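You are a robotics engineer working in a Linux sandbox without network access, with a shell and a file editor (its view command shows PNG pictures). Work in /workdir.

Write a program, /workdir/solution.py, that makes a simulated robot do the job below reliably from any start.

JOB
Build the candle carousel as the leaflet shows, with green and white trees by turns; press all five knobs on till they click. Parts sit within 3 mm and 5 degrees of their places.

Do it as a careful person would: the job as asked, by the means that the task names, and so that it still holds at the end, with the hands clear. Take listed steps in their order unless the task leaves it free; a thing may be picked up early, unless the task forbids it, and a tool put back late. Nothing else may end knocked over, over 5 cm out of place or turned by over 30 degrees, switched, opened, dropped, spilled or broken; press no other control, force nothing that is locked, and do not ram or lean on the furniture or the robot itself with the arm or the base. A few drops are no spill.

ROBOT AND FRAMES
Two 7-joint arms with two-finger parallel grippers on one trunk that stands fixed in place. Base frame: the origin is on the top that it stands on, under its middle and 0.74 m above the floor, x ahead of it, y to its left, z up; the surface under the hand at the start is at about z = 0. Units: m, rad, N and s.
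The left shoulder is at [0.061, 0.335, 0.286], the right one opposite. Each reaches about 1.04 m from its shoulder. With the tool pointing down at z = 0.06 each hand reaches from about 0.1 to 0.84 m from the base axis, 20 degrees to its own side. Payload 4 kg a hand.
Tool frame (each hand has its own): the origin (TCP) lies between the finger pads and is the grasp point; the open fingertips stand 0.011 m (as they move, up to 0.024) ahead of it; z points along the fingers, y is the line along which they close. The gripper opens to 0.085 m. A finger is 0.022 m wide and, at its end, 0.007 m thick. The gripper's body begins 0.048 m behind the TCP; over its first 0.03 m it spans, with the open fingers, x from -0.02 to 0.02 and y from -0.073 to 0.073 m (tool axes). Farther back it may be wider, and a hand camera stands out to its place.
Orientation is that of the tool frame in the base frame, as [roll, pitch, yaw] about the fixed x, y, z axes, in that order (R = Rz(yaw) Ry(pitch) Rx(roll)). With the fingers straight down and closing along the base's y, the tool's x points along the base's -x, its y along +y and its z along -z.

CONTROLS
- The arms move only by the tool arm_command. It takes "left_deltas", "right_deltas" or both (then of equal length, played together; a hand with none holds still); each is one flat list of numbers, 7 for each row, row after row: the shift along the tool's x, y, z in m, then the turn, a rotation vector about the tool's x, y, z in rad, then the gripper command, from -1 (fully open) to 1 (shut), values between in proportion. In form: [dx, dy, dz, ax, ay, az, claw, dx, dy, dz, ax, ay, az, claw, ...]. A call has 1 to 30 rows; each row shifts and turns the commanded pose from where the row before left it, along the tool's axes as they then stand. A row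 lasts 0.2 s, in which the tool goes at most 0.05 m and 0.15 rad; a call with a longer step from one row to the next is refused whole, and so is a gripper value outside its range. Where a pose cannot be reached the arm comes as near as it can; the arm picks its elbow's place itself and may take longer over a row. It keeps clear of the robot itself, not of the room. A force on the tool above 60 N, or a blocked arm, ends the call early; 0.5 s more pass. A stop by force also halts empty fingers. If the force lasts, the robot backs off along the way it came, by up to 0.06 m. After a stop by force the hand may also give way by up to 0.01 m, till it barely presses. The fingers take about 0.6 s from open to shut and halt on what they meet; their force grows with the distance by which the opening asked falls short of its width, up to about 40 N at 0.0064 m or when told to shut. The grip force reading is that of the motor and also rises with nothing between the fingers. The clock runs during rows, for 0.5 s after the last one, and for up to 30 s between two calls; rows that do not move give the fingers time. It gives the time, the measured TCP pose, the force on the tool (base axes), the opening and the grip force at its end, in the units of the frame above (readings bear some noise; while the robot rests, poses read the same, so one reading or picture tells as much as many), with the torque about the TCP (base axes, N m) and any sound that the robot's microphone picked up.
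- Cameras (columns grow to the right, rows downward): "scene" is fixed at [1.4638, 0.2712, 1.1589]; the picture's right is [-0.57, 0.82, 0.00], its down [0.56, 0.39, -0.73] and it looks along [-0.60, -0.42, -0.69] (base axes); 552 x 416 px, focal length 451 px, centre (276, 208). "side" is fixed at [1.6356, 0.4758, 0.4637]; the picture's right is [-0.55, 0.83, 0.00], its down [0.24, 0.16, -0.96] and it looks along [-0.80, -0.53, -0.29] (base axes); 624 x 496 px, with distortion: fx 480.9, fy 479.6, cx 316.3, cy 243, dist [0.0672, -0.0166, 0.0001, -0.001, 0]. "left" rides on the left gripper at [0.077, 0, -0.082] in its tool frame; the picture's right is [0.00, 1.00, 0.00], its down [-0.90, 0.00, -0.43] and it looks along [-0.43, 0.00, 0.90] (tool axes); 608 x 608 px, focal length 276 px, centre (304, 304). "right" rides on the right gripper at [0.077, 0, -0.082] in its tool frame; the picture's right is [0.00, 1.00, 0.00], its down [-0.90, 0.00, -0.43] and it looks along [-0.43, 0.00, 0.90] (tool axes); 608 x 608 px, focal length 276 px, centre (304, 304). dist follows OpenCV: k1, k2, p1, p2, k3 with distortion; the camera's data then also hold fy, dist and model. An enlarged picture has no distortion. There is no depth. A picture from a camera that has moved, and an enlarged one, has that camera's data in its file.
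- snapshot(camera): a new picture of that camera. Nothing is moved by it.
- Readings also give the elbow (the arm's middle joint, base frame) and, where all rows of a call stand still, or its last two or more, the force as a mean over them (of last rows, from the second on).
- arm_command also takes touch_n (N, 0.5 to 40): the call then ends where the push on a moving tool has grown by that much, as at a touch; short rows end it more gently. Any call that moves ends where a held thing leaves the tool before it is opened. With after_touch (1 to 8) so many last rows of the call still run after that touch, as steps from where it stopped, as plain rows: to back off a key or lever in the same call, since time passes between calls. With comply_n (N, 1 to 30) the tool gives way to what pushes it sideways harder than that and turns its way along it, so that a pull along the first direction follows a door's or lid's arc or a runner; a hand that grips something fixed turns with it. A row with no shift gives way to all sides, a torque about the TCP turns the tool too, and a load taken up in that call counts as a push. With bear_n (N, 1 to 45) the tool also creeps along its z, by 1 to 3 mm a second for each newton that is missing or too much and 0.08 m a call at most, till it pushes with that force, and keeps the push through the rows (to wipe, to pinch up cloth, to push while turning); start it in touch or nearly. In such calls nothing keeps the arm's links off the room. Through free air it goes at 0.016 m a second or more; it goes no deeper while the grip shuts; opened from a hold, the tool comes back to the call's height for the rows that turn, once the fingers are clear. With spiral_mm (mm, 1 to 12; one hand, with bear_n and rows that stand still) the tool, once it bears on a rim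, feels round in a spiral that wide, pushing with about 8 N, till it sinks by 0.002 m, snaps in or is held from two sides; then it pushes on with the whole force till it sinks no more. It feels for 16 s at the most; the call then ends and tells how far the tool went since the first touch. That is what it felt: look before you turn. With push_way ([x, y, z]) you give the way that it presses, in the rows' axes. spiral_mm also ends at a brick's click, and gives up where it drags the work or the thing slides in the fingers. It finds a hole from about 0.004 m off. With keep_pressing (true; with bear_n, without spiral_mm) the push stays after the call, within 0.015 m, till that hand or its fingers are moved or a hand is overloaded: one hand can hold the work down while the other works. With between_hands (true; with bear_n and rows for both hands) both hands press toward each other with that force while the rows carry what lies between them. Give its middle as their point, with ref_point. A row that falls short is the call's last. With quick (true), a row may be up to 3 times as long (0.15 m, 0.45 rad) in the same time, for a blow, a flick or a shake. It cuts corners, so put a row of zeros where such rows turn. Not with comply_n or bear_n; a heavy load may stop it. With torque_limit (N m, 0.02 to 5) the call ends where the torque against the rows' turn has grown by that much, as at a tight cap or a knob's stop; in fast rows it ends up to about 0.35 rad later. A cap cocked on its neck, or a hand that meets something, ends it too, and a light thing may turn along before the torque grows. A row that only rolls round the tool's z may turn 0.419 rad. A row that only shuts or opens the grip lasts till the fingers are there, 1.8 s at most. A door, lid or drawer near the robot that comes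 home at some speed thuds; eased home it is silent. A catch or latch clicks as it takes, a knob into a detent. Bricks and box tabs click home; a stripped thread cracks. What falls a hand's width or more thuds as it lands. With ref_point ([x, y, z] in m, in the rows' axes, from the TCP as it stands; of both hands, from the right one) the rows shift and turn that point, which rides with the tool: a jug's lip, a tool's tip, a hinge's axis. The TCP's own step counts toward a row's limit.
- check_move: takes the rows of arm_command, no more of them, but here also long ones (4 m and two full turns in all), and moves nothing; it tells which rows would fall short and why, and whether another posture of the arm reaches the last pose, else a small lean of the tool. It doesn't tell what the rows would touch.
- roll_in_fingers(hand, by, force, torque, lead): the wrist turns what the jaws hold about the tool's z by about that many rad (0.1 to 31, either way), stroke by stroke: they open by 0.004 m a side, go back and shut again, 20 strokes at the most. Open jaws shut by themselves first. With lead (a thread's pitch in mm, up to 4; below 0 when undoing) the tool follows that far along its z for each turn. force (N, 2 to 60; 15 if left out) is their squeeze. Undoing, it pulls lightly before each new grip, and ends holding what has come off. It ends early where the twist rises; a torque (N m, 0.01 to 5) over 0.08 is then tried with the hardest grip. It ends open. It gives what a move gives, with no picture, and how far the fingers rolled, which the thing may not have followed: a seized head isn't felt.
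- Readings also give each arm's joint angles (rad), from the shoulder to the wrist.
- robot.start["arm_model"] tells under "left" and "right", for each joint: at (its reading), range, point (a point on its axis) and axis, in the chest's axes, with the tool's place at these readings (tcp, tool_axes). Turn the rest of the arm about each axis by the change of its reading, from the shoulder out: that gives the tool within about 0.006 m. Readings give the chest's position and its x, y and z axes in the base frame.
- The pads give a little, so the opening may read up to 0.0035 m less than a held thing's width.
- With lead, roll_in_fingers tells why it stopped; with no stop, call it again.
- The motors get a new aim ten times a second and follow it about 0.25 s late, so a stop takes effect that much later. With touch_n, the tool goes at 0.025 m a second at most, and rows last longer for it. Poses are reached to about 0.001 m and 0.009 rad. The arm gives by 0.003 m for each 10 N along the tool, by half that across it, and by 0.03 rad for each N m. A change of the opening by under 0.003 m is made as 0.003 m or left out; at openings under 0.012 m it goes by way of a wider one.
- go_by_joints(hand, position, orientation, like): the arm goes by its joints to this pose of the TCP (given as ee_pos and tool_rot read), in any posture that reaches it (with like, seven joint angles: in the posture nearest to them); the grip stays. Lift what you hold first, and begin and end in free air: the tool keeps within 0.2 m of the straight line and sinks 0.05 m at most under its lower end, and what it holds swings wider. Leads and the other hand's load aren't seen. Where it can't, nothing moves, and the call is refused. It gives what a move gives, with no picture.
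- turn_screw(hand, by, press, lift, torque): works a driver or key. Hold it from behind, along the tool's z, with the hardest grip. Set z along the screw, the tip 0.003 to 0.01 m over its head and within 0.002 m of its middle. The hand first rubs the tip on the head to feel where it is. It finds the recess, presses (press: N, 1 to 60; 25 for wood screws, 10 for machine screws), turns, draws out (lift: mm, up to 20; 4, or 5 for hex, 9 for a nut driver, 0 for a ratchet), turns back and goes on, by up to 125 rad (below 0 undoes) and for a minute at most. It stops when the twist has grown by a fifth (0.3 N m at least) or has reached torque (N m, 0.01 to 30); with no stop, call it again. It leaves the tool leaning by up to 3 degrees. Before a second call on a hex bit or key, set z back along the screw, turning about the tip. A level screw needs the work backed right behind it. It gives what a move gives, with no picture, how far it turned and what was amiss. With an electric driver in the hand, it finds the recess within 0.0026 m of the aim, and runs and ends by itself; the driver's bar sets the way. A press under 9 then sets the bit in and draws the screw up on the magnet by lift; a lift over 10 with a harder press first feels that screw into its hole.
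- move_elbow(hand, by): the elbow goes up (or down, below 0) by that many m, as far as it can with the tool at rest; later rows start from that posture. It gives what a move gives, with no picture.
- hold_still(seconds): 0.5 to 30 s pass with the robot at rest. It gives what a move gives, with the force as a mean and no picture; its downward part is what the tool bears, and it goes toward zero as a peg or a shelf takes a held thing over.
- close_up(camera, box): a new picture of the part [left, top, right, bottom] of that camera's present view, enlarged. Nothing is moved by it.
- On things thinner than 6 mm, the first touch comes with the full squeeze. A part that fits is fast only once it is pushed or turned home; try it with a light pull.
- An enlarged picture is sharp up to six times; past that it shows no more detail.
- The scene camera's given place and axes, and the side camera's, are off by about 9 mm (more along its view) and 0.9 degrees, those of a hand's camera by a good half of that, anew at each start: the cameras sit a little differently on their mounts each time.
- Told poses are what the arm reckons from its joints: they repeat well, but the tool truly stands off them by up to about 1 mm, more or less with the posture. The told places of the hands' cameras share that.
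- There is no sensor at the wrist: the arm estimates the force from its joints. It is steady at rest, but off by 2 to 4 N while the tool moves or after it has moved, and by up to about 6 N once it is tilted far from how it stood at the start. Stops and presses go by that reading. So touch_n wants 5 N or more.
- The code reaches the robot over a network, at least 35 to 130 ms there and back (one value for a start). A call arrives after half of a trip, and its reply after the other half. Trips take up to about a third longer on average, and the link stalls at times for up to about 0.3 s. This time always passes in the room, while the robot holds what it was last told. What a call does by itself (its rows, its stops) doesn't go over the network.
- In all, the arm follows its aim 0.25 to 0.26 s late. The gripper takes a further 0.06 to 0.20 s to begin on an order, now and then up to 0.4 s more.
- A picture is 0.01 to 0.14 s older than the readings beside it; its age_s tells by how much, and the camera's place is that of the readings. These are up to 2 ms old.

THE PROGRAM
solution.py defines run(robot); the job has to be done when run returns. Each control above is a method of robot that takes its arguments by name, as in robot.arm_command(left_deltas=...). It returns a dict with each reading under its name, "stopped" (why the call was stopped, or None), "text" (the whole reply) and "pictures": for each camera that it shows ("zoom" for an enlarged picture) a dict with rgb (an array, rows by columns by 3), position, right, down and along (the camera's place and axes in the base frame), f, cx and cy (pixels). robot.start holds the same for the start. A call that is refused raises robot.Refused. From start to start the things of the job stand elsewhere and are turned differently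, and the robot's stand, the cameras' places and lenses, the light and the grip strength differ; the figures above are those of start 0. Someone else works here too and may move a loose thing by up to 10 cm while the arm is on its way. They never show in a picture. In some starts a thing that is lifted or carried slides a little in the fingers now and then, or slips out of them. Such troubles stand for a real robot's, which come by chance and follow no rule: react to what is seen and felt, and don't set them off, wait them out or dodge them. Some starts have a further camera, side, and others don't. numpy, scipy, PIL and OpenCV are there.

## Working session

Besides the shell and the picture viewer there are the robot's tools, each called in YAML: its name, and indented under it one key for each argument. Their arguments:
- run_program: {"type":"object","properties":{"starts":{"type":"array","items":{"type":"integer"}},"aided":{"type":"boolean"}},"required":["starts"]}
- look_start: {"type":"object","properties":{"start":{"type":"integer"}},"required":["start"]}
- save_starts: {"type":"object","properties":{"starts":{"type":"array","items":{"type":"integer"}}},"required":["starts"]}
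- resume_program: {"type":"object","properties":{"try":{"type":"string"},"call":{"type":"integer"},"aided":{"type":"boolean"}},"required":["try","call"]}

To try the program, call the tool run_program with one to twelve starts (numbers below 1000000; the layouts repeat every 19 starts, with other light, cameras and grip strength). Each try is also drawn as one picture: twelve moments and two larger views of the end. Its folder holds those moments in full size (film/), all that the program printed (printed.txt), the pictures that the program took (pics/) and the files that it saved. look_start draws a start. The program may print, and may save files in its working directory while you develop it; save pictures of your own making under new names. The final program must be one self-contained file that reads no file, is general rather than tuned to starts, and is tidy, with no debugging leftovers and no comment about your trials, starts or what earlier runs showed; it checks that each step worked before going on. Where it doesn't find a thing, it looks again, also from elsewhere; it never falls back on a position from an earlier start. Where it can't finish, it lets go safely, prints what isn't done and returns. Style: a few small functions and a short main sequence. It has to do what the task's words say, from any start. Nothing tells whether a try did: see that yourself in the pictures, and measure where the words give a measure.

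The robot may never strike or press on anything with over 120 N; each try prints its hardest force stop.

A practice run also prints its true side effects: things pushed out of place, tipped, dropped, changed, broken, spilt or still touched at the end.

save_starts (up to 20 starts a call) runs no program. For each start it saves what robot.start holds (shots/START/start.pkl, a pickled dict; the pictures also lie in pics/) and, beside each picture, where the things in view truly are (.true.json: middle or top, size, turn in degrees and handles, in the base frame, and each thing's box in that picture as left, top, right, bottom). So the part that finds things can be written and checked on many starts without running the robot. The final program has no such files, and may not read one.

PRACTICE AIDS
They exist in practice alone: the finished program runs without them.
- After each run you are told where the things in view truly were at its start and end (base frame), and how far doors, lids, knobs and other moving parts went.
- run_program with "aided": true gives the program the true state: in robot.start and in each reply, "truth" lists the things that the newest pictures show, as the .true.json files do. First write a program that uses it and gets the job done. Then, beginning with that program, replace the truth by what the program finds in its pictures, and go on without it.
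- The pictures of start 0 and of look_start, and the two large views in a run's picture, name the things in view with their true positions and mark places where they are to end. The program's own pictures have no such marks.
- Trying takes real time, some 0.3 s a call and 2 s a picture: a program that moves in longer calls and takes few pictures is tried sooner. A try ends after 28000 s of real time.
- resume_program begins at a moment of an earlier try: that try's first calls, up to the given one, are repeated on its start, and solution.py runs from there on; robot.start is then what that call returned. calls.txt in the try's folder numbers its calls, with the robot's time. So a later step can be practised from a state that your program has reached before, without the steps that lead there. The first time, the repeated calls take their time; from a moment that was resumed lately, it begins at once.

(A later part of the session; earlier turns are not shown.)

```bash
cd /workdir; cat src/a_*.py src/b_*.py
```

```text
"""Builds the candle carousel. Lengths are in mm, angles in rad, poses are 4 x 4 matrices."""
import functools
import itertools

import cv2
import numpy as np
from numpy.linalg import inv, norm
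from scipy.optimize import least_squares
from scipy.spatial.transform import Rotation

UP = np.array([0.0, 0.0, 1.0])
QUARTER = np.pi / 2


class Trouble(Exception):
    """A step did not work out."""


# ---------------------------------------------------------------- geometry

def pose(place=(0, 0, 0), turn=np.eye(3)):
    matrix = np.zeros(np.broadcast_shapes(np.shape(place)[:-1], turn.shape[:-2]) + (4, 4))
    matrix[..., :3, :3], matrix[..., :3, 3], matrix[..., 3, 3] = turn, place, 1
    return matrix


def twist(x):
    return pose(x[:3], Rotation.from_rotvec(x[3:]).as_matrix())


def untwist(matrix):
    return np.r_[matrix[:3, 3], Rotation.from_matrix(matrix[:3, :3]).as_rotvec()]


def spun(angle, place=(0, 0, 0)):
    return twist([*place, 0, 0, angle])


def raised(matrix, height):
    return pose(np.multiply.outer(height, UP)) @ matrix


def put(matrix, points):
    return points @ matrix[..., :3, :3].swapaxes(-1, -2) + matrix[..., None, :3, 3]


def unit(vectors):
    return vectors / np.maximum(norm(vectors, axis=-1, keepdims=True), 1e-9)


def polar(radius, angle, height=0.0):
    return np.stack(np.broadcast_arrays(radius * np.cos(angle), radius * np.sin(angle), height), -1)


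def wrapped(angle, period=2 * np.pi):
    return (angle + period / 2) % period - period / 2


def line(a, b, step):
    return np.linspace(a, b, int(np.ceil(norm(np.subtract(b, a)) / step)) + 1)


def circle(radius, step):
    return np.linspace(0, 2 * np.pi, int(2 * np.pi * radius / step) + 6, endpoint=False)


def grid(*axes):
    return np.stack(np.meshgrid(*axes, indexing="ij"), -1).reshape(-1, len(axes)).astype(float)


def plate(half, height):
    return np.array([(x * half, y * half, height) for x, y in ((1, 1), (-1, 1), (-1, -1), (1, -1))])


def box(*spans):
    corners = grid(*spans)
    return [corners[list(side)] for side in
            ((0, 1, 3, 2), (4, 5, 7, 6), (0, 1, 5, 4), (2, 3, 7, 6), (0, 2, 6, 4), (1, 3, 7, 5))]


class Lathe:
    """A turned body: a closed, counter-clockwise (radius, height) profile about an upright axis."""

    def __init__(self, *profile, at=(0, 0, 0)):
        foot = min(height for _, height in profile)
        self.profile, self.at = np.array(profile, float) - (0, foot), at + foot * UP
        self.sides = np.roll(self.profile, -1, 0) - self.profile
        self.normals = unit(self.sides[:, ::-1] * (1, -1))
        section = np.zeros((self.profile.max(0)[::-1] * 10 + 4).astype(int), np.uint8)
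        cv2.fillPoly(section, [np.round(self.profile * 10).astype(np.int32)], 1)
        self.section = cv2.erode(section, np.ones((3, 3))) > 0

    def cloud(self, step):
        rings = np.vstack([line(a, a + side, step) for a, side in zip(self.profile, self.sides)
                           if a[0] or side[0]])
        return self.at + np.vstack([polar(r, circle(r, step), z) for r, z in rings])

    def edges(self, eye, step):
        """Yields points and tangents of the creases and silhouettes that face the eye."""
        eye = eye - self.at
        distance, bearing = max(norm(eye[:2]), 1e-6), np.arctan2(eye[1], eye[0])
        for (r, z), side, before, after in zip(self.profile, self.sides, np.roll(self.normals, 1, 0),
                                               self.normals):
            if r == 0:
                continue
            angle = circle(r, step)
            facing = [n[0] * (distance * np.cos(angle - bearing) - r) + n[1] * (eye[2] - z) > 0
                      for n in (before, after)]
            convex, sharp = before[0] * after[1] > before[1] * after[0], before @ after < 0.8
            angle = angle[(facing[0] != facing[1]) & convex | facing[0] & facing[1] & sharp]
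            yield self.at + polar(r, angle, z), polar(1, angle + QUARTER)
            if side[1] > 0:
                flank = line((r, z), (r, z) + side, step)[1:-1]
                cosine = (flank @ after - after[1] * eye[2]) / (after[0] * distance)
                flank, spread = flank[abs(cosine) < 1], np.arccos(cosine[abs(cosine) < 1])
                for angle in (bearing + spread, bearing - spread):
                    yield self.at + polar(flank[:, 0], angle, flank[:, 1]), polar(side[0], angle, side[1])

    def holds(self, points):
        points = (points - self.at) * 10 + (0, 0, 0.5)
        row = np.clip(points[..., 2].astype(int), -1, len(self.section) - 1)
        column = np.minimum(np.hypot(points[..., 0], points[..., 1]) + 0.5, self.section.shape[1] - 1)
        return self.section[row, column.astype(int)]


class Shape:
    """A rigid thing made of turned bodies and flat four-sided faces; its foot is at the origin."""

    def __init__(self, name, lathes, faces, colour=None, core=None, halo=None, crisp=None, grip=None,
                 period=0.0, lies=(), whole=None):
        self.name, self.lathes, self.faces = name, lathes, faces
        self.colour, self.core, self.halo = colour, core, halo  # the core shows this colour, the halo does not
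        self.crisp = crisp or faces  # polygons whose edges show
        self.grip = grip  # width, lowest place of the fingertips, zone of the axis for the pads
        self.period = period  # turn about the axis that leaves it looking the same; 0 if round
        self.lies = lies  # tilts at which it rests on its side
        self.whole = whole  # the shape that this one is a piece of
        points = self.cloud(3)
        self.middle = UP * points[:, 2].max() / 2
        self.size = norm(points - self.middle, axis=1).max()

    @functools.cache
    def cloud(self, step):
        clouds = [lathe.cloud(step) for lathe in self.lathes]
        for a, b, c, d in self.faces:
            near = line(a, b, step)
            clouds += [line(p, q, step) for p, q in zip(near, np.linspace(d, c, len(near)))]
        return np.vstack(clouds)

    def edges(self, eye, step):
        """Points and tangents of the edges that an eye at this place sees."""
        found = [edge for lathe in self.lathes for edge in lathe.edges(eye, step)]
        for face in self.crisp:
            for a, b in zip(face, np.roll(face, -1, 0)):
                points = line(a, b, step)[1:-1]
                found.append((points, np.tile(b - a, (len(points), 1))))
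        points, tangents = (np.vstack(x) for x in zip(*found))
        rays = points[:, None] + unit(eye - points)[:, None] * np.geomspace(0.7, 150, 36)[:, None]
        shown = np.ones(len(points), bool)
        for lathe in self.lathes:
            shown &= ~lathe.holds(rays).any(1)
        return points[shown], unit(tangents[shown])


class Part:
    """A thing in the room. One with a host (another part or a hand) moves with it."""

    def __init__(self, shape, place, host=None):
        self.shape = shape
        self.attach(host, place)

    def attach(self, host, place):
        self.host = host
        self.pose = place

    @property
    def pose(self):
        return self.host.pose @ self.local if self.host else self.local

    @pose.setter
    def pose(self, place):
        self.local = inv(self.host.pose) @ place if self.host else place

    @property
    def middle(self):
        return put(self.pose, self.shape.middle)[0]

    def cloud(self, step):
        return put(self.pose, self.shape.cloud(step))


# ---------------------------------------------------------------- the kit

def tube(inner, outer, low, high, at=(0, 0, 0)):
    return Lathe((inner, low), (outer, low), (outer, high), (inner, high), at=at)


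def solid(*outline, at=(0, 0, 0)):
    return Lathe((0, outline[0][1]), *outline, (0, outline[-1][1]), at=at)


def ring(radius, height):
    return polar(radius, np.arange(16) * np.pi / 8, height)


def around(radius, first=0.0, height=0.0):
    return polar(radius, first + QUARTER * np.arange(4), height)


def border(corners, scale):
    """Points along a polygon that is scaled about its middle."""
    corners = corners.mean(0) + scale * (corners - corners.mean(0))
    return np.vstack([line(corners[k - 1], corners[k], 35)[1:] for k in range(4)])


def tray(name, half):
    outer, inner = plate(half, 12), plate(half - 5, 12)
    rim = [np.array([outer[k - 1], outer[k], inner[k], inner[k - 1]]) for k in range(4)]
    return Shape(name, [], [plate(half - 5, 6), *rim], "grey", border(outer, 0.95), border(outer, 1.08), [outer],
                 period=QUARTER)


def leaflet():
    sheet = np.array([(0, -210, 4), (0, 210, 4), (-148, 210, 261), (-148, -210, 261)])
    return Shape("leaflet", [], [sheet], "white", border(sheet, 0.88), border(sheet, 1.12), period=2 * np.pi)


def tree(colour):
    body = solid((12, 0), (12, 13.3), (7, 25.3), (9.85, 25.3), (4.5, 37.4), (7, 37.4), (0.7, 53))
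    return Shape(colour + " tree", [body], [], colour, np.vstack([ring(8, 8), ring(4, 28)]),
                 grip=(24, 3, 0, 13), lies=(100,))


def fan():
    blade = np.array([(13, -3.3, 6.8), (68.7, -12.6, 3.3), (73.9, 0, 8), (68.7, 12.6, 12.7), (13, 3.3, 9.2)])
    blades = [put(spun(k * np.pi / 4), blade) for k in range(8)]
    return Shape("fan", [tube(3, 13, 0, 24)], [blade[[0, 1, 3, 4]] for blade in blades], "red", ring(9, 24),
                 crisp=blades, grip=(26, 14, 13, 24), period=np.pi / 4)


RINGS, SOCKETS, PEGS = around(78, 0, 15), around(63, QUARTER / 2, 15), around(33, 0, 6.5)
BASE = Shape("base",
             [solid((100, 0), (101.8, 2), (101.8, 9.2), (100.2, 11), (100.2, 15), (14, 15), (14, 19), (2.9, 19),
                    (2.9, 31), (1.5, 34))]
             + [Lathe((19.65, 0), (22.3, 0), (22.3, 8), (20.6, 8), (19.65, 6.4), at=at) for at in RINGS]
             + [Lathe((5.4, 0), (8.75, 0), (8.75, 12.9), (6.4, 12.9), (5.4, 11.5), at=at) for at in SOCKETS],
             [], "wood", ring(40, 15), period=QUARTER)
TURNTABLE = Shape("turntable",
                  [solid((50, 0), (50, 6.5), (9, 6.5), (9, 18), (7, 24), (7, 70), (4.45, 75), (4.45, 122.4),
                         (2.45, 122.4), (2.45, 153.5), (1.5, 156))]
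                  + [solid((2.95, 0), (2.95, 6.5), (1.9, 8.5), at=at) for at in PEGS],
                  [], "wood", ring(42, 6.5), grip=(9, 100, 100, 122), period=QUARTER)
GREEN_TREE, WHITE_TREE = tree("green"), tree("white")
PILLAR = Shape("pillar",
               [solid((4, 0), (5, 1), (5, 10.5), (7.5, 10.5), (7.5, 18), (5.75, 21.3), (7.5, 24.3), (7.5, 80),
                      (5.75, 83), (7.5, 86), (7.5, 96), (3.8, 96), (3.8, 108), (2, 111))],
               [], "wood", np.vstack([ring(4, z) for z in (30, 55, 90)]), grip=(15, 62, 62, 96), lies=(90,))
HOLDER = Shape("holder", [tube(6, 10, 0, 11)], [], "grey")
CANDLE = Shape("candle",
               [Lathe((0, 0), (17.6, 0), (19, 1), (19, 17), (18.3, 17), (18.3, 15.3), (0, 15.3))],
               [], "red", ring(14, 15.3), grip=(38, 9.5, 1, 17))
ROOF = Shape("roof",
             [tube(5.66, 13, 6, 20)] + [solid((5, 5.99), (5, 6), at=at) for at in around(63, QUARTER / 2)],
             [plate(57, 6)], "red", ring(9.5, 20), grip=(26, 8, 6, 20), period=QUARTER)
PILLAR_TIP = Shape("pillar's tip", [solid((3.8, 0), (3.8, 6), (2, 9))], [], whole=PILLAR)
SPINDLE = Shape("spindle", [solid((4.45, -8), (4.45, 0), (2.45, 0), (2.45, 31.1), (1.5, 33.6))], [],
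                whole=TURNTABLE)
KNOB = Shape("knob", [solid((9, 0), (9, 10), (8.5, 14), (7.5, 16.2), (6, 18), (3, 20), (0.5, 20.5))],
             [], "red", np.vstack([ring(6, 5), ring(5, 14)]), ring(17, 10), grip=(18, 2, 0, 11), lies=(90,))
FAN = fan()
TOP_KNOB = Shape("top knob", [solid((9, 0), (9, 10), (5, 16.3), (0.8, 31.2))],
                 [], "wood", np.vstack([ring(6, 5), ring(2, 18)]), grip=(18, 2, 0, 10), lies=(90, 111))
SMALL_TRAY, LARGE_TRAY, LEAFLET = tray("small tray", 134), tray("large tray", 145), leaflet()


def fingertip(opening):
    """How far the fingertips stand ahead of the grasp point."""
    return min(24.0, np.sqrt(57.1 ** 2 - (opening / 2 - 5) ** 2) - 32)


@functools.cache
def hand(opening):
    """The hand with its cameras and wrist, in the tool frame."""
    tip, gap = fingertip(opening), opening / 2
    faces = (box((-19, 19), np.array((-1, 1)) * max(gap + 33, 66), (-101, tip - 66))
             + box((-55, -30), (-18, 18), (-120, -82)) + box((30, 64), (-12, 12), (-125, -97))
             + box((64, 103), (-20, 20), (-120, -73)) + box((0, 81), (-47, 47), (-160, -137)))
    for side in (-1, 1):
        faces += (box((-11, 11), (side * gap, side * (gap + 7)), (tip - 38, tip))
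                  + box((-8, 8), (side * (gap + 7), side * (gap + 14.5)), (tip - 45, tip - 5))
                  + box((-15, 15), (side * (gap + 2), side * (gap + 33)), (tip - 66, tip - 40))
                  + box((-15, 15), (side * (gap + 33), side * max(gap + 33, 54)), (tip - 66, tip - 52)))
    wrist = solid((50, -360), (50, -250), (39, -200), (39, -101))
    return Shape("hand", [wrist], faces)
```

```bash
cd /workdir; cat src/c_*.py
```

```text
# ---------------------------------------------------------------- seeing

GOOD_MATCH = 0.22  # enough where a part is expected
SURE_MATCH = 0.3  # enough where it may lie any way


class View:
    """A picture, where it was taken from, and the things that may hide others in it."""

    def __init__(self, picture, camera, gains, screens):
        self.camera, self.eye = camera, camera[:3, 3]
        self.screens = [part for part in screens if part.shape.colour != "grey"]
        self.f, self.centre = picture["f"], np.array([picture["cx"], picture["cy"]]) - 0.5
        self.rgb = cv2.GaussianBlur(np.float32(picture["rgb"] * gains / 255), (0, 0), 0.8).clip(0, 1)
        self.lab = cv2.cvtColor(self.rgb, cv2.COLOR_RGB2Lab)
        self.limit, self.cell = np.array(self.rgb.shape[1::-1]) - 1, 0.012 * self.f
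        self.inside = np.pad(np.ones(self.limit[::-1] - 1, bool), 1)
        self.depth_maps, self.wide_maps = {}, {}

    def pixels(self, points):
        local = (points - self.eye) @ self.camera[:3, :3]
        return self.f * local[..., :2] / np.maximum(local[..., 2:], 1) + self.centre

    def scale(self, point):
        return self.f / norm(point - self.eye)

    def read(self, image, pixels, *layer):
        x, y = np.moveaxis(np.clip(pixels + 0.5, 0, self.limit).astype(int), -1, 0)
        return image[(*layer, y, x)]

    def colours(self):
        r, g, b = cv2.split(np.log(cv2.GaussianBlur(self.rgb, (0, 0), 1.2) + 0.01))
        red, green = (r - g > 0.6) & (r - g > 1.5 * (g - b)), r - g < -0.2
        plain, pale = ~red & ~green, r - b < 0.55
        return {"red": red, "green": green, "wood": plain & (r - b > 0.48),
                "grey": plain & pale & (g < -0.5), "white": plain & pale & (g > -1.2)}

    def edge_maps(self):
        """Edge strength from 0 to 1, for eight directions of the edge's normal."""
        dx, dy = (cv2.Sobel(self.lab, -1, i, 1 - i, scale=1 / 8) for i in (1, 0))
        slopes = np.array([norm(dx * np.cos(a) + dy * np.sin(a), axis=2) for a in np.arange(8) * np.pi / 8])
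        slopes = np.maximum(slopes - np.roll(slopes, 4, 0), 0).astype(np.float32)
        return slopes / (slopes + 1.5)

    def cells(self, points):
        index = (np.clip(self.pixels(points), -self.cell, self.limit + self.cell) / self.cell + 1).astype(int)
        return index[:, 1], index[:, 0]

    def depths(self, part):
        """A coarse map of how near the part comes to the camera."""
        key = part.shape, part.pose.tobytes()
        if key not in self.depth_maps:
            cloud, depth = part.cloud(2), np.full((self.limit[::-1] / self.cell + 3).astype(int), 1e4, np.float32)
            np.minimum.at(depth, self.cells(cloud), np.float32(norm(cloud - self.eye, axis=1)))
            self.depth_maps[key] = cv2.erode(depth, np.ones((3, 3)))
        return self.depth_maps[key]

    def unhidden(self, points, part):
        pixels, cells, distance = self.pixels(points), self.cells(points), norm(points - self.eye, axis=1)
        shown = ((pixels > 4) & (pixels < self.limit - 4)).all(1)
        for other in self.screens:
            if other is not part and other.shape is not part.shape.whole:
                shown &= self.depths(other)[cells] > distance - 8
        return shown

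    def outline(self, part, spacing):
        """The part's visible edges, about spacing pixels apart: points and normals in the picture."""
        step = spacing / self.scale(part.middle)
        points, tangents = part.shape.edges(put(inv(part.pose), self.eye)[0], step)
        points, tangents = put(part.pose, points), tangents @ part.pose[:3, :3].T
        shown = self.unhidden(points, part)
        along = unit(self.pixels(points + 0.1 * tangents) - self.pixels(points))
        return points[shown], along[shown, ::-1] * (1, -1)

    def nearest_edges(self, pixels, normals, spread):
        """For each pixel: how far along its normal the likeliest edge lies, and how clear that is."""
        steps = np.arange(-3 * spread - 3, 3 * spread + 3.1, 0.5)
        spots = (pixels[:, None] + normals[:, None] * steps[:, None]).astype(np.float32)
        sideways = (normals[:, None, ::-1] * (1, -1)).astype(np.float32)
        across = sum(cv2.remap(self.lab, spots + k * sideways, None, cv2.INTER_LINEAR,
                               borderMode=cv2.BORDER_REPLICATE) for k in range(-2, 3))
        light = across[..., 0].mean(1, keepdims=True) + 50
        slope = 35 * norm(across[:, 4:] - across[:, :-4], axis=2) / light
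        before, here, after, steps = slope[:, :-2], slope[:, 1:-1], slope[:, 2:], steps[3:-3]
        peaks = (here >= before) & (here >= after)
        offsets = steps + peaks * 0.25 * (before - after) / np.minimum(before - 2 * here + after, -1e-6)
        clarity = peaks * (here / (here + 2)) ** 2 * np.exp(-0.5 * (offsets / spread) ** 2)
        best = np.arange(len(pixels)), clarity.argmax(1)
        return offsets[best], clarity[best]

    def sweep(self, part, shifts, slack):
        """How well the part's edges match at each of these shifts, give or take slack."""
        points, normals = self.outline(part, 8)
        if len(points) < 8:
            return np.zeros(len(shifts))
        keep = slice(None, None, len(points) // 120 + 1)
        layers = np.round(np.arctan2(normals[keep, 1], normals[keep, 0]) * 8 / np.pi).astype(int) % 8
        maps = self.widened(int(np.ceil(slack * self.scale(part.middle))))
        return self.read(maps, self.pixels(points[keep] + shifts[:, None]), layers).mean(1)

    def widened(self, pixels):
        if pixels not in self.wide_maps:
            wide = [cv2.dilate(layer, np.ones((2 * pixels + 1,) * 2)) for layer in self.edge_maps]
            self.wide_maps = {pixels: np.array([cv2.blur(layer, (pixels | 1,) * 2) for layer in wide])}
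        return self.wide_maps[pixels]

    def tint(self, part, shifts=np.zeros((1, 3))):
        """How well the colours fit the part at each of these shifts, from 0 to 1."""
        def share(points):
            points = put(part.pose, points)
            pixels = self.pixels(points[self.unhidden(points + shifts.mean(0), part) | (len(shifts) > 1)]
                                 + shifts[:, None])
            return self.read(self.colours[part.shape.colour] & self.inside, pixels).sum(1) / max(pixels.shape[1], 1)

        return share(part.shape.core) * (1 if part.shape.halo is None else 1 - share(part.shape.halo))


def fit(views, part, sigma, frame=None):
    """Moves the part's edges onto those in the views. Sigma is how far it may shift and turn in frame.

    Returns how well it then matches (0 to 1) and how firmly each way of moving is fixed."""
    frame = pose(part.middle) if frame is None else frame
    sigma, start, x = np.array(sigma), inv(frame) @ part.pose, np.zeros(6)
    for spreads in ((5, 3, 2), (2, 1.4, 1)):
        outlines = [(view, put(inv(part.pose), points), normals) for view in views
                    for points, normals in [view.outline(part, 4)] if len(points) > 12]
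        if not outlines:
            return 0.0, np.diag(sigma ** -2.0)
        for spread in spreads:
            slopes, offsets, clarity = [], [], []
            nudged = frame @ np.array([twist(x + d) for d in np.diag(sigma * 1e-3)]) @ start
            for view, points, normals in outlines:
                pixels = view.pixels(put(part.pose, points))
                slopes.append(((view.pixels(put(nudged, points)) - pixels) * normals).sum(2).T * 1e3)
                for pile, values in zip((offsets, clarity), view.nearest_edges(pixels, normals, spread)):
                    pile.append(values)
            slopes, offsets, clarity = (np.concatenate(pile) for pile in (slopes, offsets, clarity))
            change = np.zeros(6)
            for _ in range(6):
                weights = 0.3 * clarity / (spread ** 2 + 3 * (offsets - slopes @ change) ** 2)
                firmness = slopes.T @ (slopes * weights[:, None]) + np.eye(6)
                change = np.linalg.solve(firmness, slopes.T @ (weights * offsets) - x / sigma)
            x += change * sigma
            part.pose = frame @ twist(x) @ start
    return clarity.mean(), firmness / np.outer(sigma, sigma)


def locate(view, part, reach, sigma, frame=None):
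    """Looks for the part within reach of where it is thought to be, along the frame's x and y, and fits it."""
    frame = pose(part.middle) if frame is None else frame
    step = max(reach / 12, 0.7)
    shifts = grid(*[np.arange(-reach, reach + 0.1, step)] * 2) @ frame[:3, :2].T
    scores = view.sweep(part, shifts, step / 2) * (1 - 0.1 * (norm(shifts, axis=1) / reach) ** 2)
    part.pose = pose(shifts[scores.argmax()]) @ part.pose
    return fit([view], part, sigma, pose(shifts[scores.argmax()]) @ frame)[0]


def find_turn(view, part, span):
    """Turns a round part, by span at most, until it and what stands on it match the view."""
    start, riders = part.pose, [other for other in view.screens if other.host is part]
    radius, width = (75, 22) if part.shape is BASE else (33, 13)

    def match(turn):
        part.pose = start @ spun(turn)
        points, normals = (np.vstack(pile) for pile in zip(*(view.outline(x, 3) for x in (part, *riders))))
        keep = abs(norm(put(inv(start), points)[:, :2], axis=1) - radius) < width
        if not keep.any():
            return 0.0
        return view.nearest_edges(view.pixels(points[keep]), normals[keep], 1.5)[1].sum() / (keep.sum() + 20)

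    part.pose = start @ spun(max(sorted(np.arange(-span, span, 0.02), key=abs), key=match))


def refit(view, part, span=0.4):
    """Measures anew a part of the carousel, after those that carry it; tells how well it matches."""
    if part.host:
        refit(view, part.host)
    start, sigma = part.pose, (1.5, 1.5, 0.01, 0.0005, 0.0005, 0.02)
    if part.shape in (TURNTABLE, FAN):
        find_turn(view, part, span)
    match = fit([view], part, sigma, pose(start[:3, 3]))[0]
    if match < GOOD_MATCH:
        match = locate(view, part, 3 if part.host else 8, sigma, pose(start[:3, 3]))
    if match < GOOD_MATCH:
        part.pose = start
    return match


def fit_held(view, part, tool):
    """Measures a part between the pads, where it may have slid down; tells how well it matches."""
    start, slides = part.pose, np.outer(np.arange(0, 15, 0.5), -UP)
    part.pose = pose(slides[view.sweep(part, slides, 0.35).argmax()]) @ start
    match, slid = fit([view], part, (0.2, 0.2, 3, 0.015, 0.015, 0.02), pose(tool[:3, 3]))[0], part.pose
    part.pose = start
    firm = locate(view, part, 4, (0.7, 0.3, 0.3, 0.01, 0.02, 0.02), tool)
    shift = norm(put(part.pose @ inv(start), tool[:3, 3]) - tool[:3, 3])
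    if match < firm * (1.15 if shift < 1.3 else 0.85):
        return firm
    part.pose = slid
    return match


def looseness(part):
    """How far a part that rests on something level may be off from where it is thought to be."""
    tilt = 0.002 if part.pose[2, 2] > 0.99 else 0.05
    return 3, 3, 0.1, tilt, tilt, 0.1


def resting_poses(shape, tilt, step):
    """Poses of a shape that rests at the origin with this tilt, turned all round."""
    rest = twist([0, 0, 0, 0, np.radians(tilt), 0])
    if tilt:
        rest[:3, 3] = -put(rest, shape.middle)[0] * (1, 1, 0) - put(rest, shape.cloud(2))[:, 2].min() * UP
    period = 2 * np.pi if tilt else shape.period
    count = max(int(np.ceil(period / min(3 * step / shape.size, 0.27))), 1)
    return [spun(period * k / count) @ rest for k in range(count)]


def search(view, shape, spots, step):
    """The best match for the shape standing or lying on one of the spots, and how good it is."""
    guesses = []
    for rest in (rest for tilt in (0, *shape.lies) for rest in resting_poses(shape, tilt, step)):
        likely = spots[view.tint(Part(shape, rest), spots) > 0.5]
        _, patch = np.unique(likely[:, :2] // (30 + 1.5 * shape.size), axis=0, return_inverse=True)
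        for members in (likely[patch == k] for k in np.unique(patch)):
            middle = members.mean(0)
            scores = view.sweep(Part(shape, pose(middle) @ rest), members - middle, step / 2)
            guesses.append((scores.max(), pose(members[scores.argmax()]) @ rest))
    best = 0.0, None
    for _, place in sorted(guesses, key=lambda guess: -guess[0])[:6]:
        part = Part(shape, place)
        match = fit([view], part, looseness(part))[0] * min(view.tint(part)[0] / 0.85, 1) ** 2
        match *= min(view.unhidden(part.cloud(5), part).mean() / 0.7, 1)
        best = max(best, (match, part), key=lambda pair: pair[0])
    return best


def find_pose(views, part):
    """Fits a part that lies about where it is thought to be, but tilted any way; tells how well it matches."""
    shape, step = part.shape, part.shape.size / 6
    shifts, guesses = step * grid(*[range(-5, 6)] * 3), []
    for tilt, spin in itertools.product(np.arange(0, 2.2 if shape.lies else 1, 0.24), np.arange(0, shape.period or 0.1, 0.26)):
        for way in circle(np.sin(tilt), 0.3):
            trial = Part(shape, twist([*part.middle, *polar(tilt, way)]) @ spun(spin, -shape.middle))
            scores = sum(view.sweep(trial, shifts, step / 2) for view in views)
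            guesses.append((scores.max(), pose(shifts[scores.argmax()]) @ trial.pose))

    def match(trial, sigma):
        return fit(views, trial, sigma)[0] * min(max(view.tint(trial)[0] for view in views) / 0.7, 1)

    best = 1.1 * match(part, looseness(part))
    for _, place in sorted(guesses, key=lambda guess: -guess[0])[:10]:
        trial = Part(shape, place)
        best, part.pose = max((best, part.pose), (match(trial, (step, step, step, 0.2, 0.2, 0.2)), trial.pose),
                              key=lambda pair: pair[0])
    return best
```

```bash
cd /workdir; cat src/d_*.py src/e_*.py
```

```text
# ---------------------------------------------------------------- planning

SPINS = np.array([spun(k * np.pi / 12) for k in range(24)])
PLAY = 10  # the fingers open this much wider than the part
UPPER_ARM, FOREARM, WRIST = 420.8, 314.3, 309.5


def tool_pose(state):
    """State: place, bearing of the camera's side, roll, and tilt that lifts the camera. 0 points down."""
    state = np.asarray(state, float)
    turn = Rotation.from_euler("ZXY", state[..., 3:].reshape(-1, 3) * (1, 1, -1)).as_matrix() * (1, -1, -1)
    return pose(state[..., :3], turn.reshape(state.shape[:-1] + (3, 3)))


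def state_of(tool):
    return np.r_[tool[:3, 3], Rotation.from_matrix(tool[:3, :3] * (1, -1, -1)).as_euler("ZXY") * (1, 1, -1)]


class Relief:
    """How high things stand on the table, seen from above, in cells of a millimetre."""
    DEPTH, WIDTH = 1100, 1600

    def __init__(self, parts):
        heights = np.zeros((self.DEPTH, self.WIDTH), np.float32)
        for part in parts:
            cloud = part.cloud(2)
            np.maximum.at(heights.ravel(), self.cells(cloud), np.float32(cloud[:, 2]))
        self.widened = functools.cache(lambda margin: cv2.dilate(
            heights, cv2.getStructuringElement(cv2.MORPH_ELLIPSE, (2 * margin + 1,) * 2)))

    def cells(self, points):
        row, column = (points[..., 0] + 0.5).astype(int), (points[..., 1] + self.WIDTH / 2 + 0.5).astype(int)
        return np.clip(row * self.WIDTH + column, 0, self.DEPTH * self.WIDTH - 1)

    def lifts(self, points, *margins):
        """For each margin: how far each set of points must rise to be level with all that is so near."""
        cells = self.cells(points)
        return np.array([(self.widened(margin).take(cells) - points[..., 2]).max(-1) for margin in margins])


def strain(shoulder, tools):
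    """How hard these poses are on an arm with its elbow up: 0 is easy, from 4 on it is out of reach."""
    axis = tools[..., :3, 2]
    wrist = tools[..., :3, 3] - WRIST * axis - shoulder
    span, side = norm(wrist, axis=-1, keepdims=True), unit(np.cross(UP, wrist))
    bend = np.arccos(np.clip((span ** 2 + FOREARM ** 2 - UPPER_ARM ** 2) / (2 * span * FOREARM), -1, 1))
    forearm = np.cos(bend) * wrist / span + np.sin(bend) * np.cross(side, wrist / span)
    hinge = unit(np.cross(forearm, axis))
    swivel, pitch, roll = (np.arccos(np.clip((a * b).sum(-1), -1, 1))
                           for a, b in ((side, hinge), (forearm, axis), (hinge, -tools[..., :3, 1])))
    excess = [(span[..., 0] - 670) / 28, (380 - span[..., 0]) / 40, (swivel - 1.6) / 0.3,
              (pitch - 1.65) / 0.15, (0.7 - pitch) / 0.2, (roll - 1.8) / 0.48]
    return np.maximum(np.max(excess, 0), 0) ** 2


def awkwardness(shoulder, relief, own, tools, shape):
    """What it costs to bring the hand straight down to each pose, around a part with relief own."""
    cost = strain(shoulder, tools) + 30 * np.maximum(abs(tools[:, 2, 1]) - 0.05, 0)
    cost[(cost > 4) | (tools[:, 2, 0] < -0.6) | (tools[:, 2, 2] > 0.05)] = np.inf
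    for step in (20, 7):
        tried = np.isfinite(cost)
        points = put(tools[tried], hand(shape.grip[0] + PLAY).cloud(step))
        lifts = np.vstack([own.lifts(points, 2, 12), relief.lifts(points, 3, 5, 8, 12)])
        cost[tried] += np.where(lifts[[0, 2]].max(0) > -0.9, np.inf, 0)
    above = raised(tools[tried], lifts.max(0) + 15)
    cost[tried] += (2, 0.7) @ (lifts[3:5] > -0.9) + 0.5 * strain(shoulder, above)
    return cost


@functools.cache
def grasps(shape):
    """Tool poses in the part's frame with its axis across the pads, and the cost of each."""
    width, lowest, *zone = shape.grip
    tilt, back, low = grid(np.radians(np.arange(-115, 116, 5)), (-8, -5, -2, 1, 4, 8, 11),
                           lowest + np.array([-4, 0, 3, 12])).T
    side = np.where(tilt < 0, -1, 1)
    corner = tool_pose(np.c_[-side * back, 0 * low, low, 0 * low, 0 * low, tilt])
    tools = corner @ pose(np.c_[11 * side, 0 * low, 0 * low - fingertip(width)])
    x, _, z = np.moveaxis(put(inv(tools), np.outer(np.arange(*zone, 0.5) + 0.25, UP)), -1, 0)
    held = (abs(x) < 10.5) & (abs(fingertip(width) - 19 - z) < 18.5)
    contact = held.sum(1) / 2 + 1e-9
    cost = 12 / contact + abs(tilt) * 2.5 + (held * abs(x)).sum(1) / contact / 10
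    return [(cost[k], tools[k]) for k in np.argsort(cost) if contact[k] > 3.9]


def plan_transfer(shoulder, relief, part, goal, bound=20.0):
    """The best way, if it costs less than bound, to move the part to the goal: cost and grasp pose."""
    here, there, best = Relief([part]), Relief([Part(part.shape, goal)]), None
    turns = np.subtract.outer(np.arange(24), np.arange(24)) * np.pi / 12
    alike = abs(wrapped(turns, part.shape.period or np.pi / 12)) < 0.01
    for cost, grasp in grasps(part.shape):
        if cost >= bound:
            break
        total = cost + awkwardness(shoulder, relief, here, part.pose @ SPINS @ grasp, part.shape)
        if total.min() < bound:
            leave = awkwardness(shoulder, relief, there, goal @ SPINS @ grasp, part.shape)
            total += np.where(alike, leave, np.inf).min(1)
        if total.min() < bound:
            bound, best = total.min(), part.pose @ SPINS[total.argmin()] @ grasp
    return bound, best


def plan_landing(shoulder, relief, part, goal):
    """The best of the goal's like turns for a part that is held: cost and that pose of the part."""
    goals = goal @ SPINS[::round(part.shape.period * 12 / np.pi) or 1]
    cost = awkwardness(shoulder, relief, Relief([Part(part.shape, goal)]), goals @ inv(part.local), part.shape)
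    return cost.min(), goals[cost.argmin()]


def plan_route(shoulder, relief, body, start, end):
    """Tool states from above start to above end that keep the body's points low but clear of things."""
    start, end = state_of(start), state_of(end)
    short, best = wrapped(end[3] - start[3]), (np.inf, None)
    paces = (1, 3, 1 / 3) if abs(end[5] - start[5]) > 0.7 else (1,)
    for swing, detour, pace in itertools.product((short, short - np.sign(short) * 2 * np.pi),
                                                 grid((0, -70, 70, -140), (0, -70, 70)), paces):
        end[3] = start[3] + swing
        count = int(max((norm(end[:2] - start[:2]) + 1.5 * norm(detour)) / 15,
                        norm(end[3:] - start[3:]) / (0.12 if pace == 1 else 0.09)))
        share = np.linspace(0, 1, count + 2)
        states = start + np.outer(share, end - start)
        states[:, :2] += np.outer(np.sin(np.pi * share), detour)
        states[:, 5] = start[5] + (end[5] - start[5]) * (share ** pace if pace > 1 else 1 - (1 - share) ** (1 / pace))
        need = states[:, 2] + np.maximum(relief.lifts(put(tool_pose(states), body), 12)[0] + 12, 0)
        need = np.maximum.reduce([need, np.r_[need[1:], 0], np.r_[0, need[:-1]]])
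        states[:, 2] = np.minimum(np.maximum.accumulate(need), np.maximum.accumulate(need[::-1])[::-1])
        worst = strain(shoulder, tool_pose(states)).max()
        cost = 5 * count + 3 * states[:, 2].max() + 20 * worst + 500 * max(worst - 4, 0)
        if cost < best[0]:
            best = cost, states
    return tool_pose(best[1])


# ---------------------------------------------------------------- one arm

def camera_pose(picture):
    axes = np.column_stack([picture["right"], picture["down"], picture["along"]])
    return pose(np.multiply(picture["position"], 1000), Rotation.from_matrix(axes).as_matrix())


class Arm:
    """Moves one hand, keeps its latest readings and takes pictures with its camera."""

    def __init__(self, robot, name):
        self.robot, self.name, self.side = robot, name, 1 if name == "left" else -1
        self.read(robot.start)
        self.claw, self.load, self.heard, self.gains = -1.0, None, "", np.ones(3)
        self.hand = Part(hand(85), self.pose, self)
        self.lens = robot.start["pictures"][name]
        self.mount = inv(self.pose) @ camera_pose(self.lens)
        self.shoulder = 1000 * np.add(robot.start["chest position"], robot.start["arm_model"][name]["point"][1])
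        self.rest = tool_pose([470, 430 * self.side, 370, 0, 0, 0])

    def read(self, reply):
        self.pose = pose(np.multiply(reply[self.name + "_ee_pos"], 1000),
                         Rotation.from_euler("xyz", reply[self.name + "_tool_rot"]).as_matrix())
        self.opening = 1000 * reply[self.name + "_gripper_width"]
        self.force = np.array(reply[self.name + "_force"])
        return reply

    def bearing(self, point):
        return np.arctan2(point[1] - self.shoulder[1], point[0] - self.shoulder[0])

    def send(self, moves, **options):
        """Plays these steps of the tool; tells whether they all ran."""
        rows = [float(value) for move in moves for value in (*move[:3] / 1000, *move[3:], self.claw)]
        self.reply = self.read(self.robot.arm_command(**{self.name + "_deltas": rows}, **options))
        self.heard += self.reply.get("heard", "")
        if self.load and abs(self.opening - self.load.shape.grip[0]) > 2.5:
            raise Trouble(f"the {self.unload().shape.name} slipped out of the fingers")
        return not self.reply["stopped"]

    def unload(self, host=None):
        part, self.load = self.load, None
        part.attach(host, part.pose)
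        return part

    def move(self, *poses, step=18.0, pause=3, **options):
        """Goes straight from pose to pose and rests for some rows; tells whether it got there."""
        moves = []
        for here, there in itertools.pairwise((self.pose, *poses)):
            way = untwist(inv(here) @ there)
            count = int(max(norm(way[:3]) / step, norm(way[3:]) / 0.13) + 1)
            between = [twist(way * k / count) for k in range(count + 1)]
            moves += [untwist(inv(a) @ b) for a, b in itertools.pairwise(between)]
        moves += [np.zeros(6)] * pause
        return (all(self.send(moves[k:k + 30], **options) for k in range(0, len(moves), 30))
                and norm(self.pose[:3, 3] - poses[-1][:3, 3]) < 12)

    def lower(self, tool, step):
        """Goes to the pose by feel; tells whether it got there."""
        return self.move(tool, step=step, touch_n=6)

    def bear(self, tool, force):
        """Pushes down toward the pose until it meets this force. The arm is springy, so it aims lower."""
        self.move(raised(tool, -force - 5), step=3.5, pause=0, touch_n=force)

    def grip(self, opening):
        claw, self.claw = self.claw, float(np.clip(1 - opening / 42.5, -1, 1))
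        if claw != self.claw:
            self.send([np.zeros(6)])
        self.hand.shape = hand(round(self.opening))

    def rise(self):
        """Goes straight up into free air; tells whether it got high enough for large moves."""
        self.move(raised(self.pose, max(390 - self.pose[2, 3], 0)))
        return self.pose[2, 3] > 340

    def unfold(self):
        """Goes by the joints to the place of rest, in the posture with the elbow up."""
        like = [self.bearing(self.rest[:3, 3]), 0.5, 0, 1.4, 0, 1.2, 0]
        self.read(self.robot.go_by_joints(
            hand=self.name, position=(self.rest[:3, 3] / 1000).tolist(), like=[float(q) for q in like],
            orientation=Rotation.from_matrix(self.rest[:3, :3]).as_euler("xyz").tolist()))

    def picture(self, point=None, radius=None):
        """A picture of all that the camera sees, or of what is within radius of a point."""
        if point is None:
            return self.robot.snapshot(camera=self.name)["pictures"][self.name]
        local = put(inv(self.pose @ self.mount), point)[0]
        size, depth = np.array(self.lens["rgb"].shape[1::-1]), max(local[2], 1)
        half = np.clip(self.lens["f"] * radius / depth, size.min() / 12, size.min() / 2)
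        middle = np.clip(self.lens["f"] * local[:2] / depth + (self.lens["cx"], self.lens["cy"]), half, size - half)
        corners = [int(value) for value in (*middle - half, *middle + half)]
        return self.robot.close_up(camera=self.name, box=corners)["pictures"]["zoom"]

    def viewpoint(self, point, distance, turn, tilt, slant=0.0):
        """A tool pose with the camera at a distance from the point, slant away from right above it."""
        bearing = self.bearing(point) + turn
        tool = tool_pose([0, 0, 0, bearing, 0, tilt])
        eye = point + distance * polar(np.sin(slant), bearing, np.cos(slant))
        return pose(eye - (tool @ self.mount)[:3, 3]) @ tool
```

```bash
cd /workdir; cat src/f_*.py
```

```text
# ---------------------------------------------------------------- the workplace

KIT = {TURNTABLE: 1, ROOF: 1, FAN: 1, TOP_KNOB: 1, CANDLE: 4, GREEN_TREE: 2, WHITE_TREE: 2, PILLAR: 4, KNOB: 4}
HOMES = {LARGE_TRAY: list(KIT)[:4], SMALL_TRAY: list(KIT)[4:]}
WOOD = np.array([190, 145, 90])  # each camera's colours are balanced so that the base looks like this
DECKS = np.array([0, 6, 15, 25.5, 119.5])  # table, trays, base, turntable, roof


def alike(part, others):
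    """Whether one of the others has this part's shape and lies as it does."""
    return any(other.shape is part.shape and norm(other.middle - part.middle) < 6
               and other.pose[:3, 2] @ part.pose[:3, 2] > 0.95 for other in others)


class Bench:
    """Both arms and what is known of the things on the table."""

    def __init__(self, robot):
        self.left, self.right = self.arms = Arm(robot, "left"), Arm(robot, "right")
        self.parts = []

    def prepare(self):
        """Brings the arms into their working posture and calibrates their cameras."""
        for arm in self.arms:
            arm.rise()
        for arm in self.arms:
            arm.unfold()
        for _ in range(3):
            self.find(BASE)
            if all(self.calibrate(arm, self.one(BASE)) for arm in (self.right, self.left)):
                return
        raise Trouble("the cameras do not see the base well enough")

    def nearest(self, point):
        return min(self.arms, key=lambda arm: norm(arm.shoulder - point))

    def all(self, shape):
        return [part for part in self.parts if part.shape is shape]

    def one(self, shape):
        return self.all(shape)[0]

    def loose(self, shape):
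        return [part for part in self.all(shape) if not part.host]

    def missing(self, shape):
        return KIT[shape] - len(self.all(shape))

    def relief(self, *without):
        return Relief(part for part in self.parts if part not in without and part.host not in self.arms)

    def view(self, arm, point=None, radius=None):
        picture = arm.picture(point, radius)
        return View(picture, arm.pose @ arm.mount, arm.gains, self.parts + [Part(arm.hand.shape, arm.pose)])

    def travel(self, arm, tool):
        """Takes the hand and its load over everything to a pose, with the other hand out of the way."""
        for other in self.arms:
            if other is not arm and norm(other.pose[:3, 3] - other.rest[:3, 3]) > 30:
                self.fly(other, other.rest)
        self.fly(arm, tool)

    def fly(self, arm, tool):
        relief = self.relief()
        body = np.vstack([put(part.local, part.shape.cloud(8)) for part in (arm.hand, arm.load) if part])
        tool = raised(tool, max(relief.lifts(put(tool, body), 4)[0] + 8, 0))
        for attempt in range(3):
            if attempt == 2 and arm.rise():
                arm.unfold()
            route = plan_route(arm.shoulder, relief, body, arm.pose, tool)
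            if arm.move(route[0], pause=0) and arm.move(*route[1:], pause=0) and arm.move(tool):
                return
            if "limit" in (arm.reply["stopped"] or ""):
                break
        raise Trouble(f"the {arm.name} hand cannot get where it should")

    def spots(self, centre, reach):
        """Places about the centre where something could rest."""
        spots = grid(*[np.arange(-reach, reach, 2)] * 2, [0]) + centre * (1, 1, 0)
        relief = self.relief(*self.all(HOLDER))
        spots[:, 2], around_it = (relief.widened(margin).take(relief.cells(spots)) for margin in (2, 4))
        return spots[(abs(spots[:, 2:] - DECKS).min(1) < 0.4) & (around_it < spots[:, 2] + 1)]

    def look_from(self, arm, viewpoint, *zoom):
        """A view from high up, with the fingers out of the way."""
        self.travel(arm, viewpoint)
        arm.grip(85)
        return self.view(arm, *zoom)

    def overviews(self):
        """Yields views of the whole table."""
        for x, y, height in ((490, 260, 560), (490, -200, 560), (560, -300, 440), (560, 380, 440), (660, 80, 440)):
            arm = self.left if y > 0 else self.right
            yield self.look_from(arm, arm.viewpoint(np.array([x, y, 0]), height, -1.4 * arm.side, 0.35))

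    def find(self, *shapes):
        """Finds large things on the table; known ones keep the like turn nearest to their old one."""
        best = {shape: (GOOD_MATCH, None) for shape in shapes}
        for count, view in enumerate(self.overviews()):
            view.screens = view.screens[-1:]
            spots = grid(*[range(-300, 300, 6)] * 2, [0]) + view.eye * (1, 1, 0)
            for shape in shapes:
                best[shape] = max(best[shape], search(view, shape, spots, 6), key=lambda pair: pair[0])
            if count and all(part for _, part in best.values()):
                break
        for shape, (_, part) in best.items():
            if not part:
                raise Trouble(f"the {shape.name} is not to be seen")
            self.parts += [] if self.all(shape) else [part]
            known = self.one(shape)
            turn = untwist(inv(known.pose) @ part.pose)[5]
            known.pose = part.pose @ spun(wrapped(turn, shape.period) - turn)

    def survey(self):
        """Finds afresh the leaflet, the trays, the base and all loose parts."""
        known = [part for shape in KIT for part in self.loose(shape)]
        self.find(LEAFLET, *HOMES)
        self.parts = [part for part in self.parts if part not in known]
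        base, trays = self.find_base(), [self.one(shape) for shape in HOMES]
        for tray in trays:
            view = self.look_down(tray.middle, 0)
            locate(view, tray, 12, looseness(tray))
            self.spot(view, tray.middle, 140, HOMES[tray.shape], known)
        for part in known:
            point = part.middle
            if self.missing(part.shape) and not alike(part, self.parts):
                self.spot(self.look_down(point, 0), point, 130, [part.shape], known)
                if self.missing(part.shape) and self.examine(part) and not alike(part, self.parts):
                    self.parts.append(part)
        for turn, aside in ((0.7, 0), (-0.7, 0), (0, (0, -150, 0)), (0, (0, 150, 0)), (0, (-130, 0, 0))):
            for point in (place.middle + aside for place in (base, *trays)):
                if any(map(self.missing, KIT)):
                    self.spot(self.look_down(point, turn), point, 200, KIT, known)

    def find_base(self):
        base = self.one(BASE)
        view = self.look_down(base.middle, 0)
        if refit(view, base) < GOOD_MATCH:
            turn = base.pose[:3, :3]
            self.find(BASE)
            base.pose = pose(base.pose[:3, 3], turn)
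            view = self.look_down(base.middle, 0)
            refit(view, base)
        find_turn(view, base, QUARTER / 2)
        refit(view, base)
        return base

    def look_down(self, point, turn):
        arm, point = self.nearest(point), point * (1, 1, 0) + 12 * UP
        return self.look_from(arm, arm.viewpoint(point, 400, turn, 0.2, -0.09), point, 200)

    def look_round(self, arm, point, radius):
        """Yields close views of a point from those sides that the arm reaches."""
        for turn in 0, 1.2, -1.2:
            viewpoint = arm.viewpoint(point, 230, turn, 0, 0.5)
            if strain(arm.shoulder, viewpoint) > 4:
                viewpoint = arm.viewpoint(point, 270, turn, 0.3, 0.15)
            if strain(arm.shoulder, viewpoint) < 4:
                yield self.look_from(arm, viewpoint, point, radius)

    def examine(self, part):
        """Finds from close by how a part lies; tells whether it is there at all."""
        views = list(self.look_round(self.nearest(part.middle), part.middle, max(3 * part.shape.size, 60)))
        return bool(views) and find_pose(views, part) > SURE_MATCH

    def spot(self, view, centre, reach, shapes, known):
        """Adds the missing parts of these shapes that the view shows about the centre."""
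        for shape in shapes:
            while self.missing(shape):
                match, part = search(view, shape, self.spots(centre, reach), 2)
                plain = match > GOOD_MATCH and (not known or alike(part, known))
                if not (plain or match > GOOD_MATCH / 2 and self.examine(part)) or alike(part, self.parts):
                    break
                self.parts.append(part)
                view.screens.append(part)

    def calibrate(self, arm, base):
        """Finds how the hand's camera really sits, and its colour cast, from views of the base.

        Tells whether the views agree."""
        sights, colours = [], []
        for aside, distance, turn, tilt in ((0, 300, 0, 0), (0, 300, 1.3, 0), (90, 420, 0.6, 0.45),
                                            (0, 310, 0, 0.6), (-90, 420, -0.6, 0.45), (0, 300, -1.3, 0)):
            point = base.middle + polar(aside, arm.bearing(base.middle) + turn + QUARTER)
            self.travel(arm, arm.viewpoint(point, distance, turn, tilt, 0.3 - 0.7 * tilt))
            view = self.view(arm, base.middle, 125)
            view.screens.remove(base)
            seen = max((Part(BASE, pose(view.camera[:3, 2] * depth) @ base.pose) for depth in range(-20, 21, 10)),
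                       key=lambda trial: locate(view, trial, 24, (5, 5, 5, 0.01, 0.01, 0.03)))
            match, firmness = fit([view], seen, (20, 20, 20, 0.1, 0.1, 0.1), seen.pose)
            if match > GOOD_MATCH:
                spread = inv(firmness) + np.diag(np.square([0.3, 0.3, 0.3, 0.0015, 0.0015, 0.0015]))
                sights.append((view.camera, seen.pose, np.linalg.cholesky(inv(spread)).T))
                colours.extend(view.read(view.rgb, view.pixels(put(seen.pose, BASE.core))))
        if len(sights) < 4:
            return False
        guess = spun(untwist(base.pose)[5], base.pose[:3, 3] * (1, 1, 0))

        def misfit(x):
            truly = guess @ spun(x[8], (*x[6:8], 0))
            errors = [weight @ untwist(inv(seen) @ camera @ inv(twist(x[:6])) @ inv(camera) @ truly)
                      for camera, seen, weight in sights]
            return np.concatenate(errors + [x[:6] / (6, 6, 12, 0.012, 0.012, 0.012)])

        x = least_squares(misfit, np.zeros(9), loss="soft_l1", f_scale=2).x
        if abs(misfit(x)).max() > 5:
            return False
        arm.mount, base.pose = arm.mount @ twist(x[:6]), guess @ spun(x[8], (*x[6:8], 0))
        arm.gains = WOOD / 255 / np.median(colours, 0)
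        return True
```

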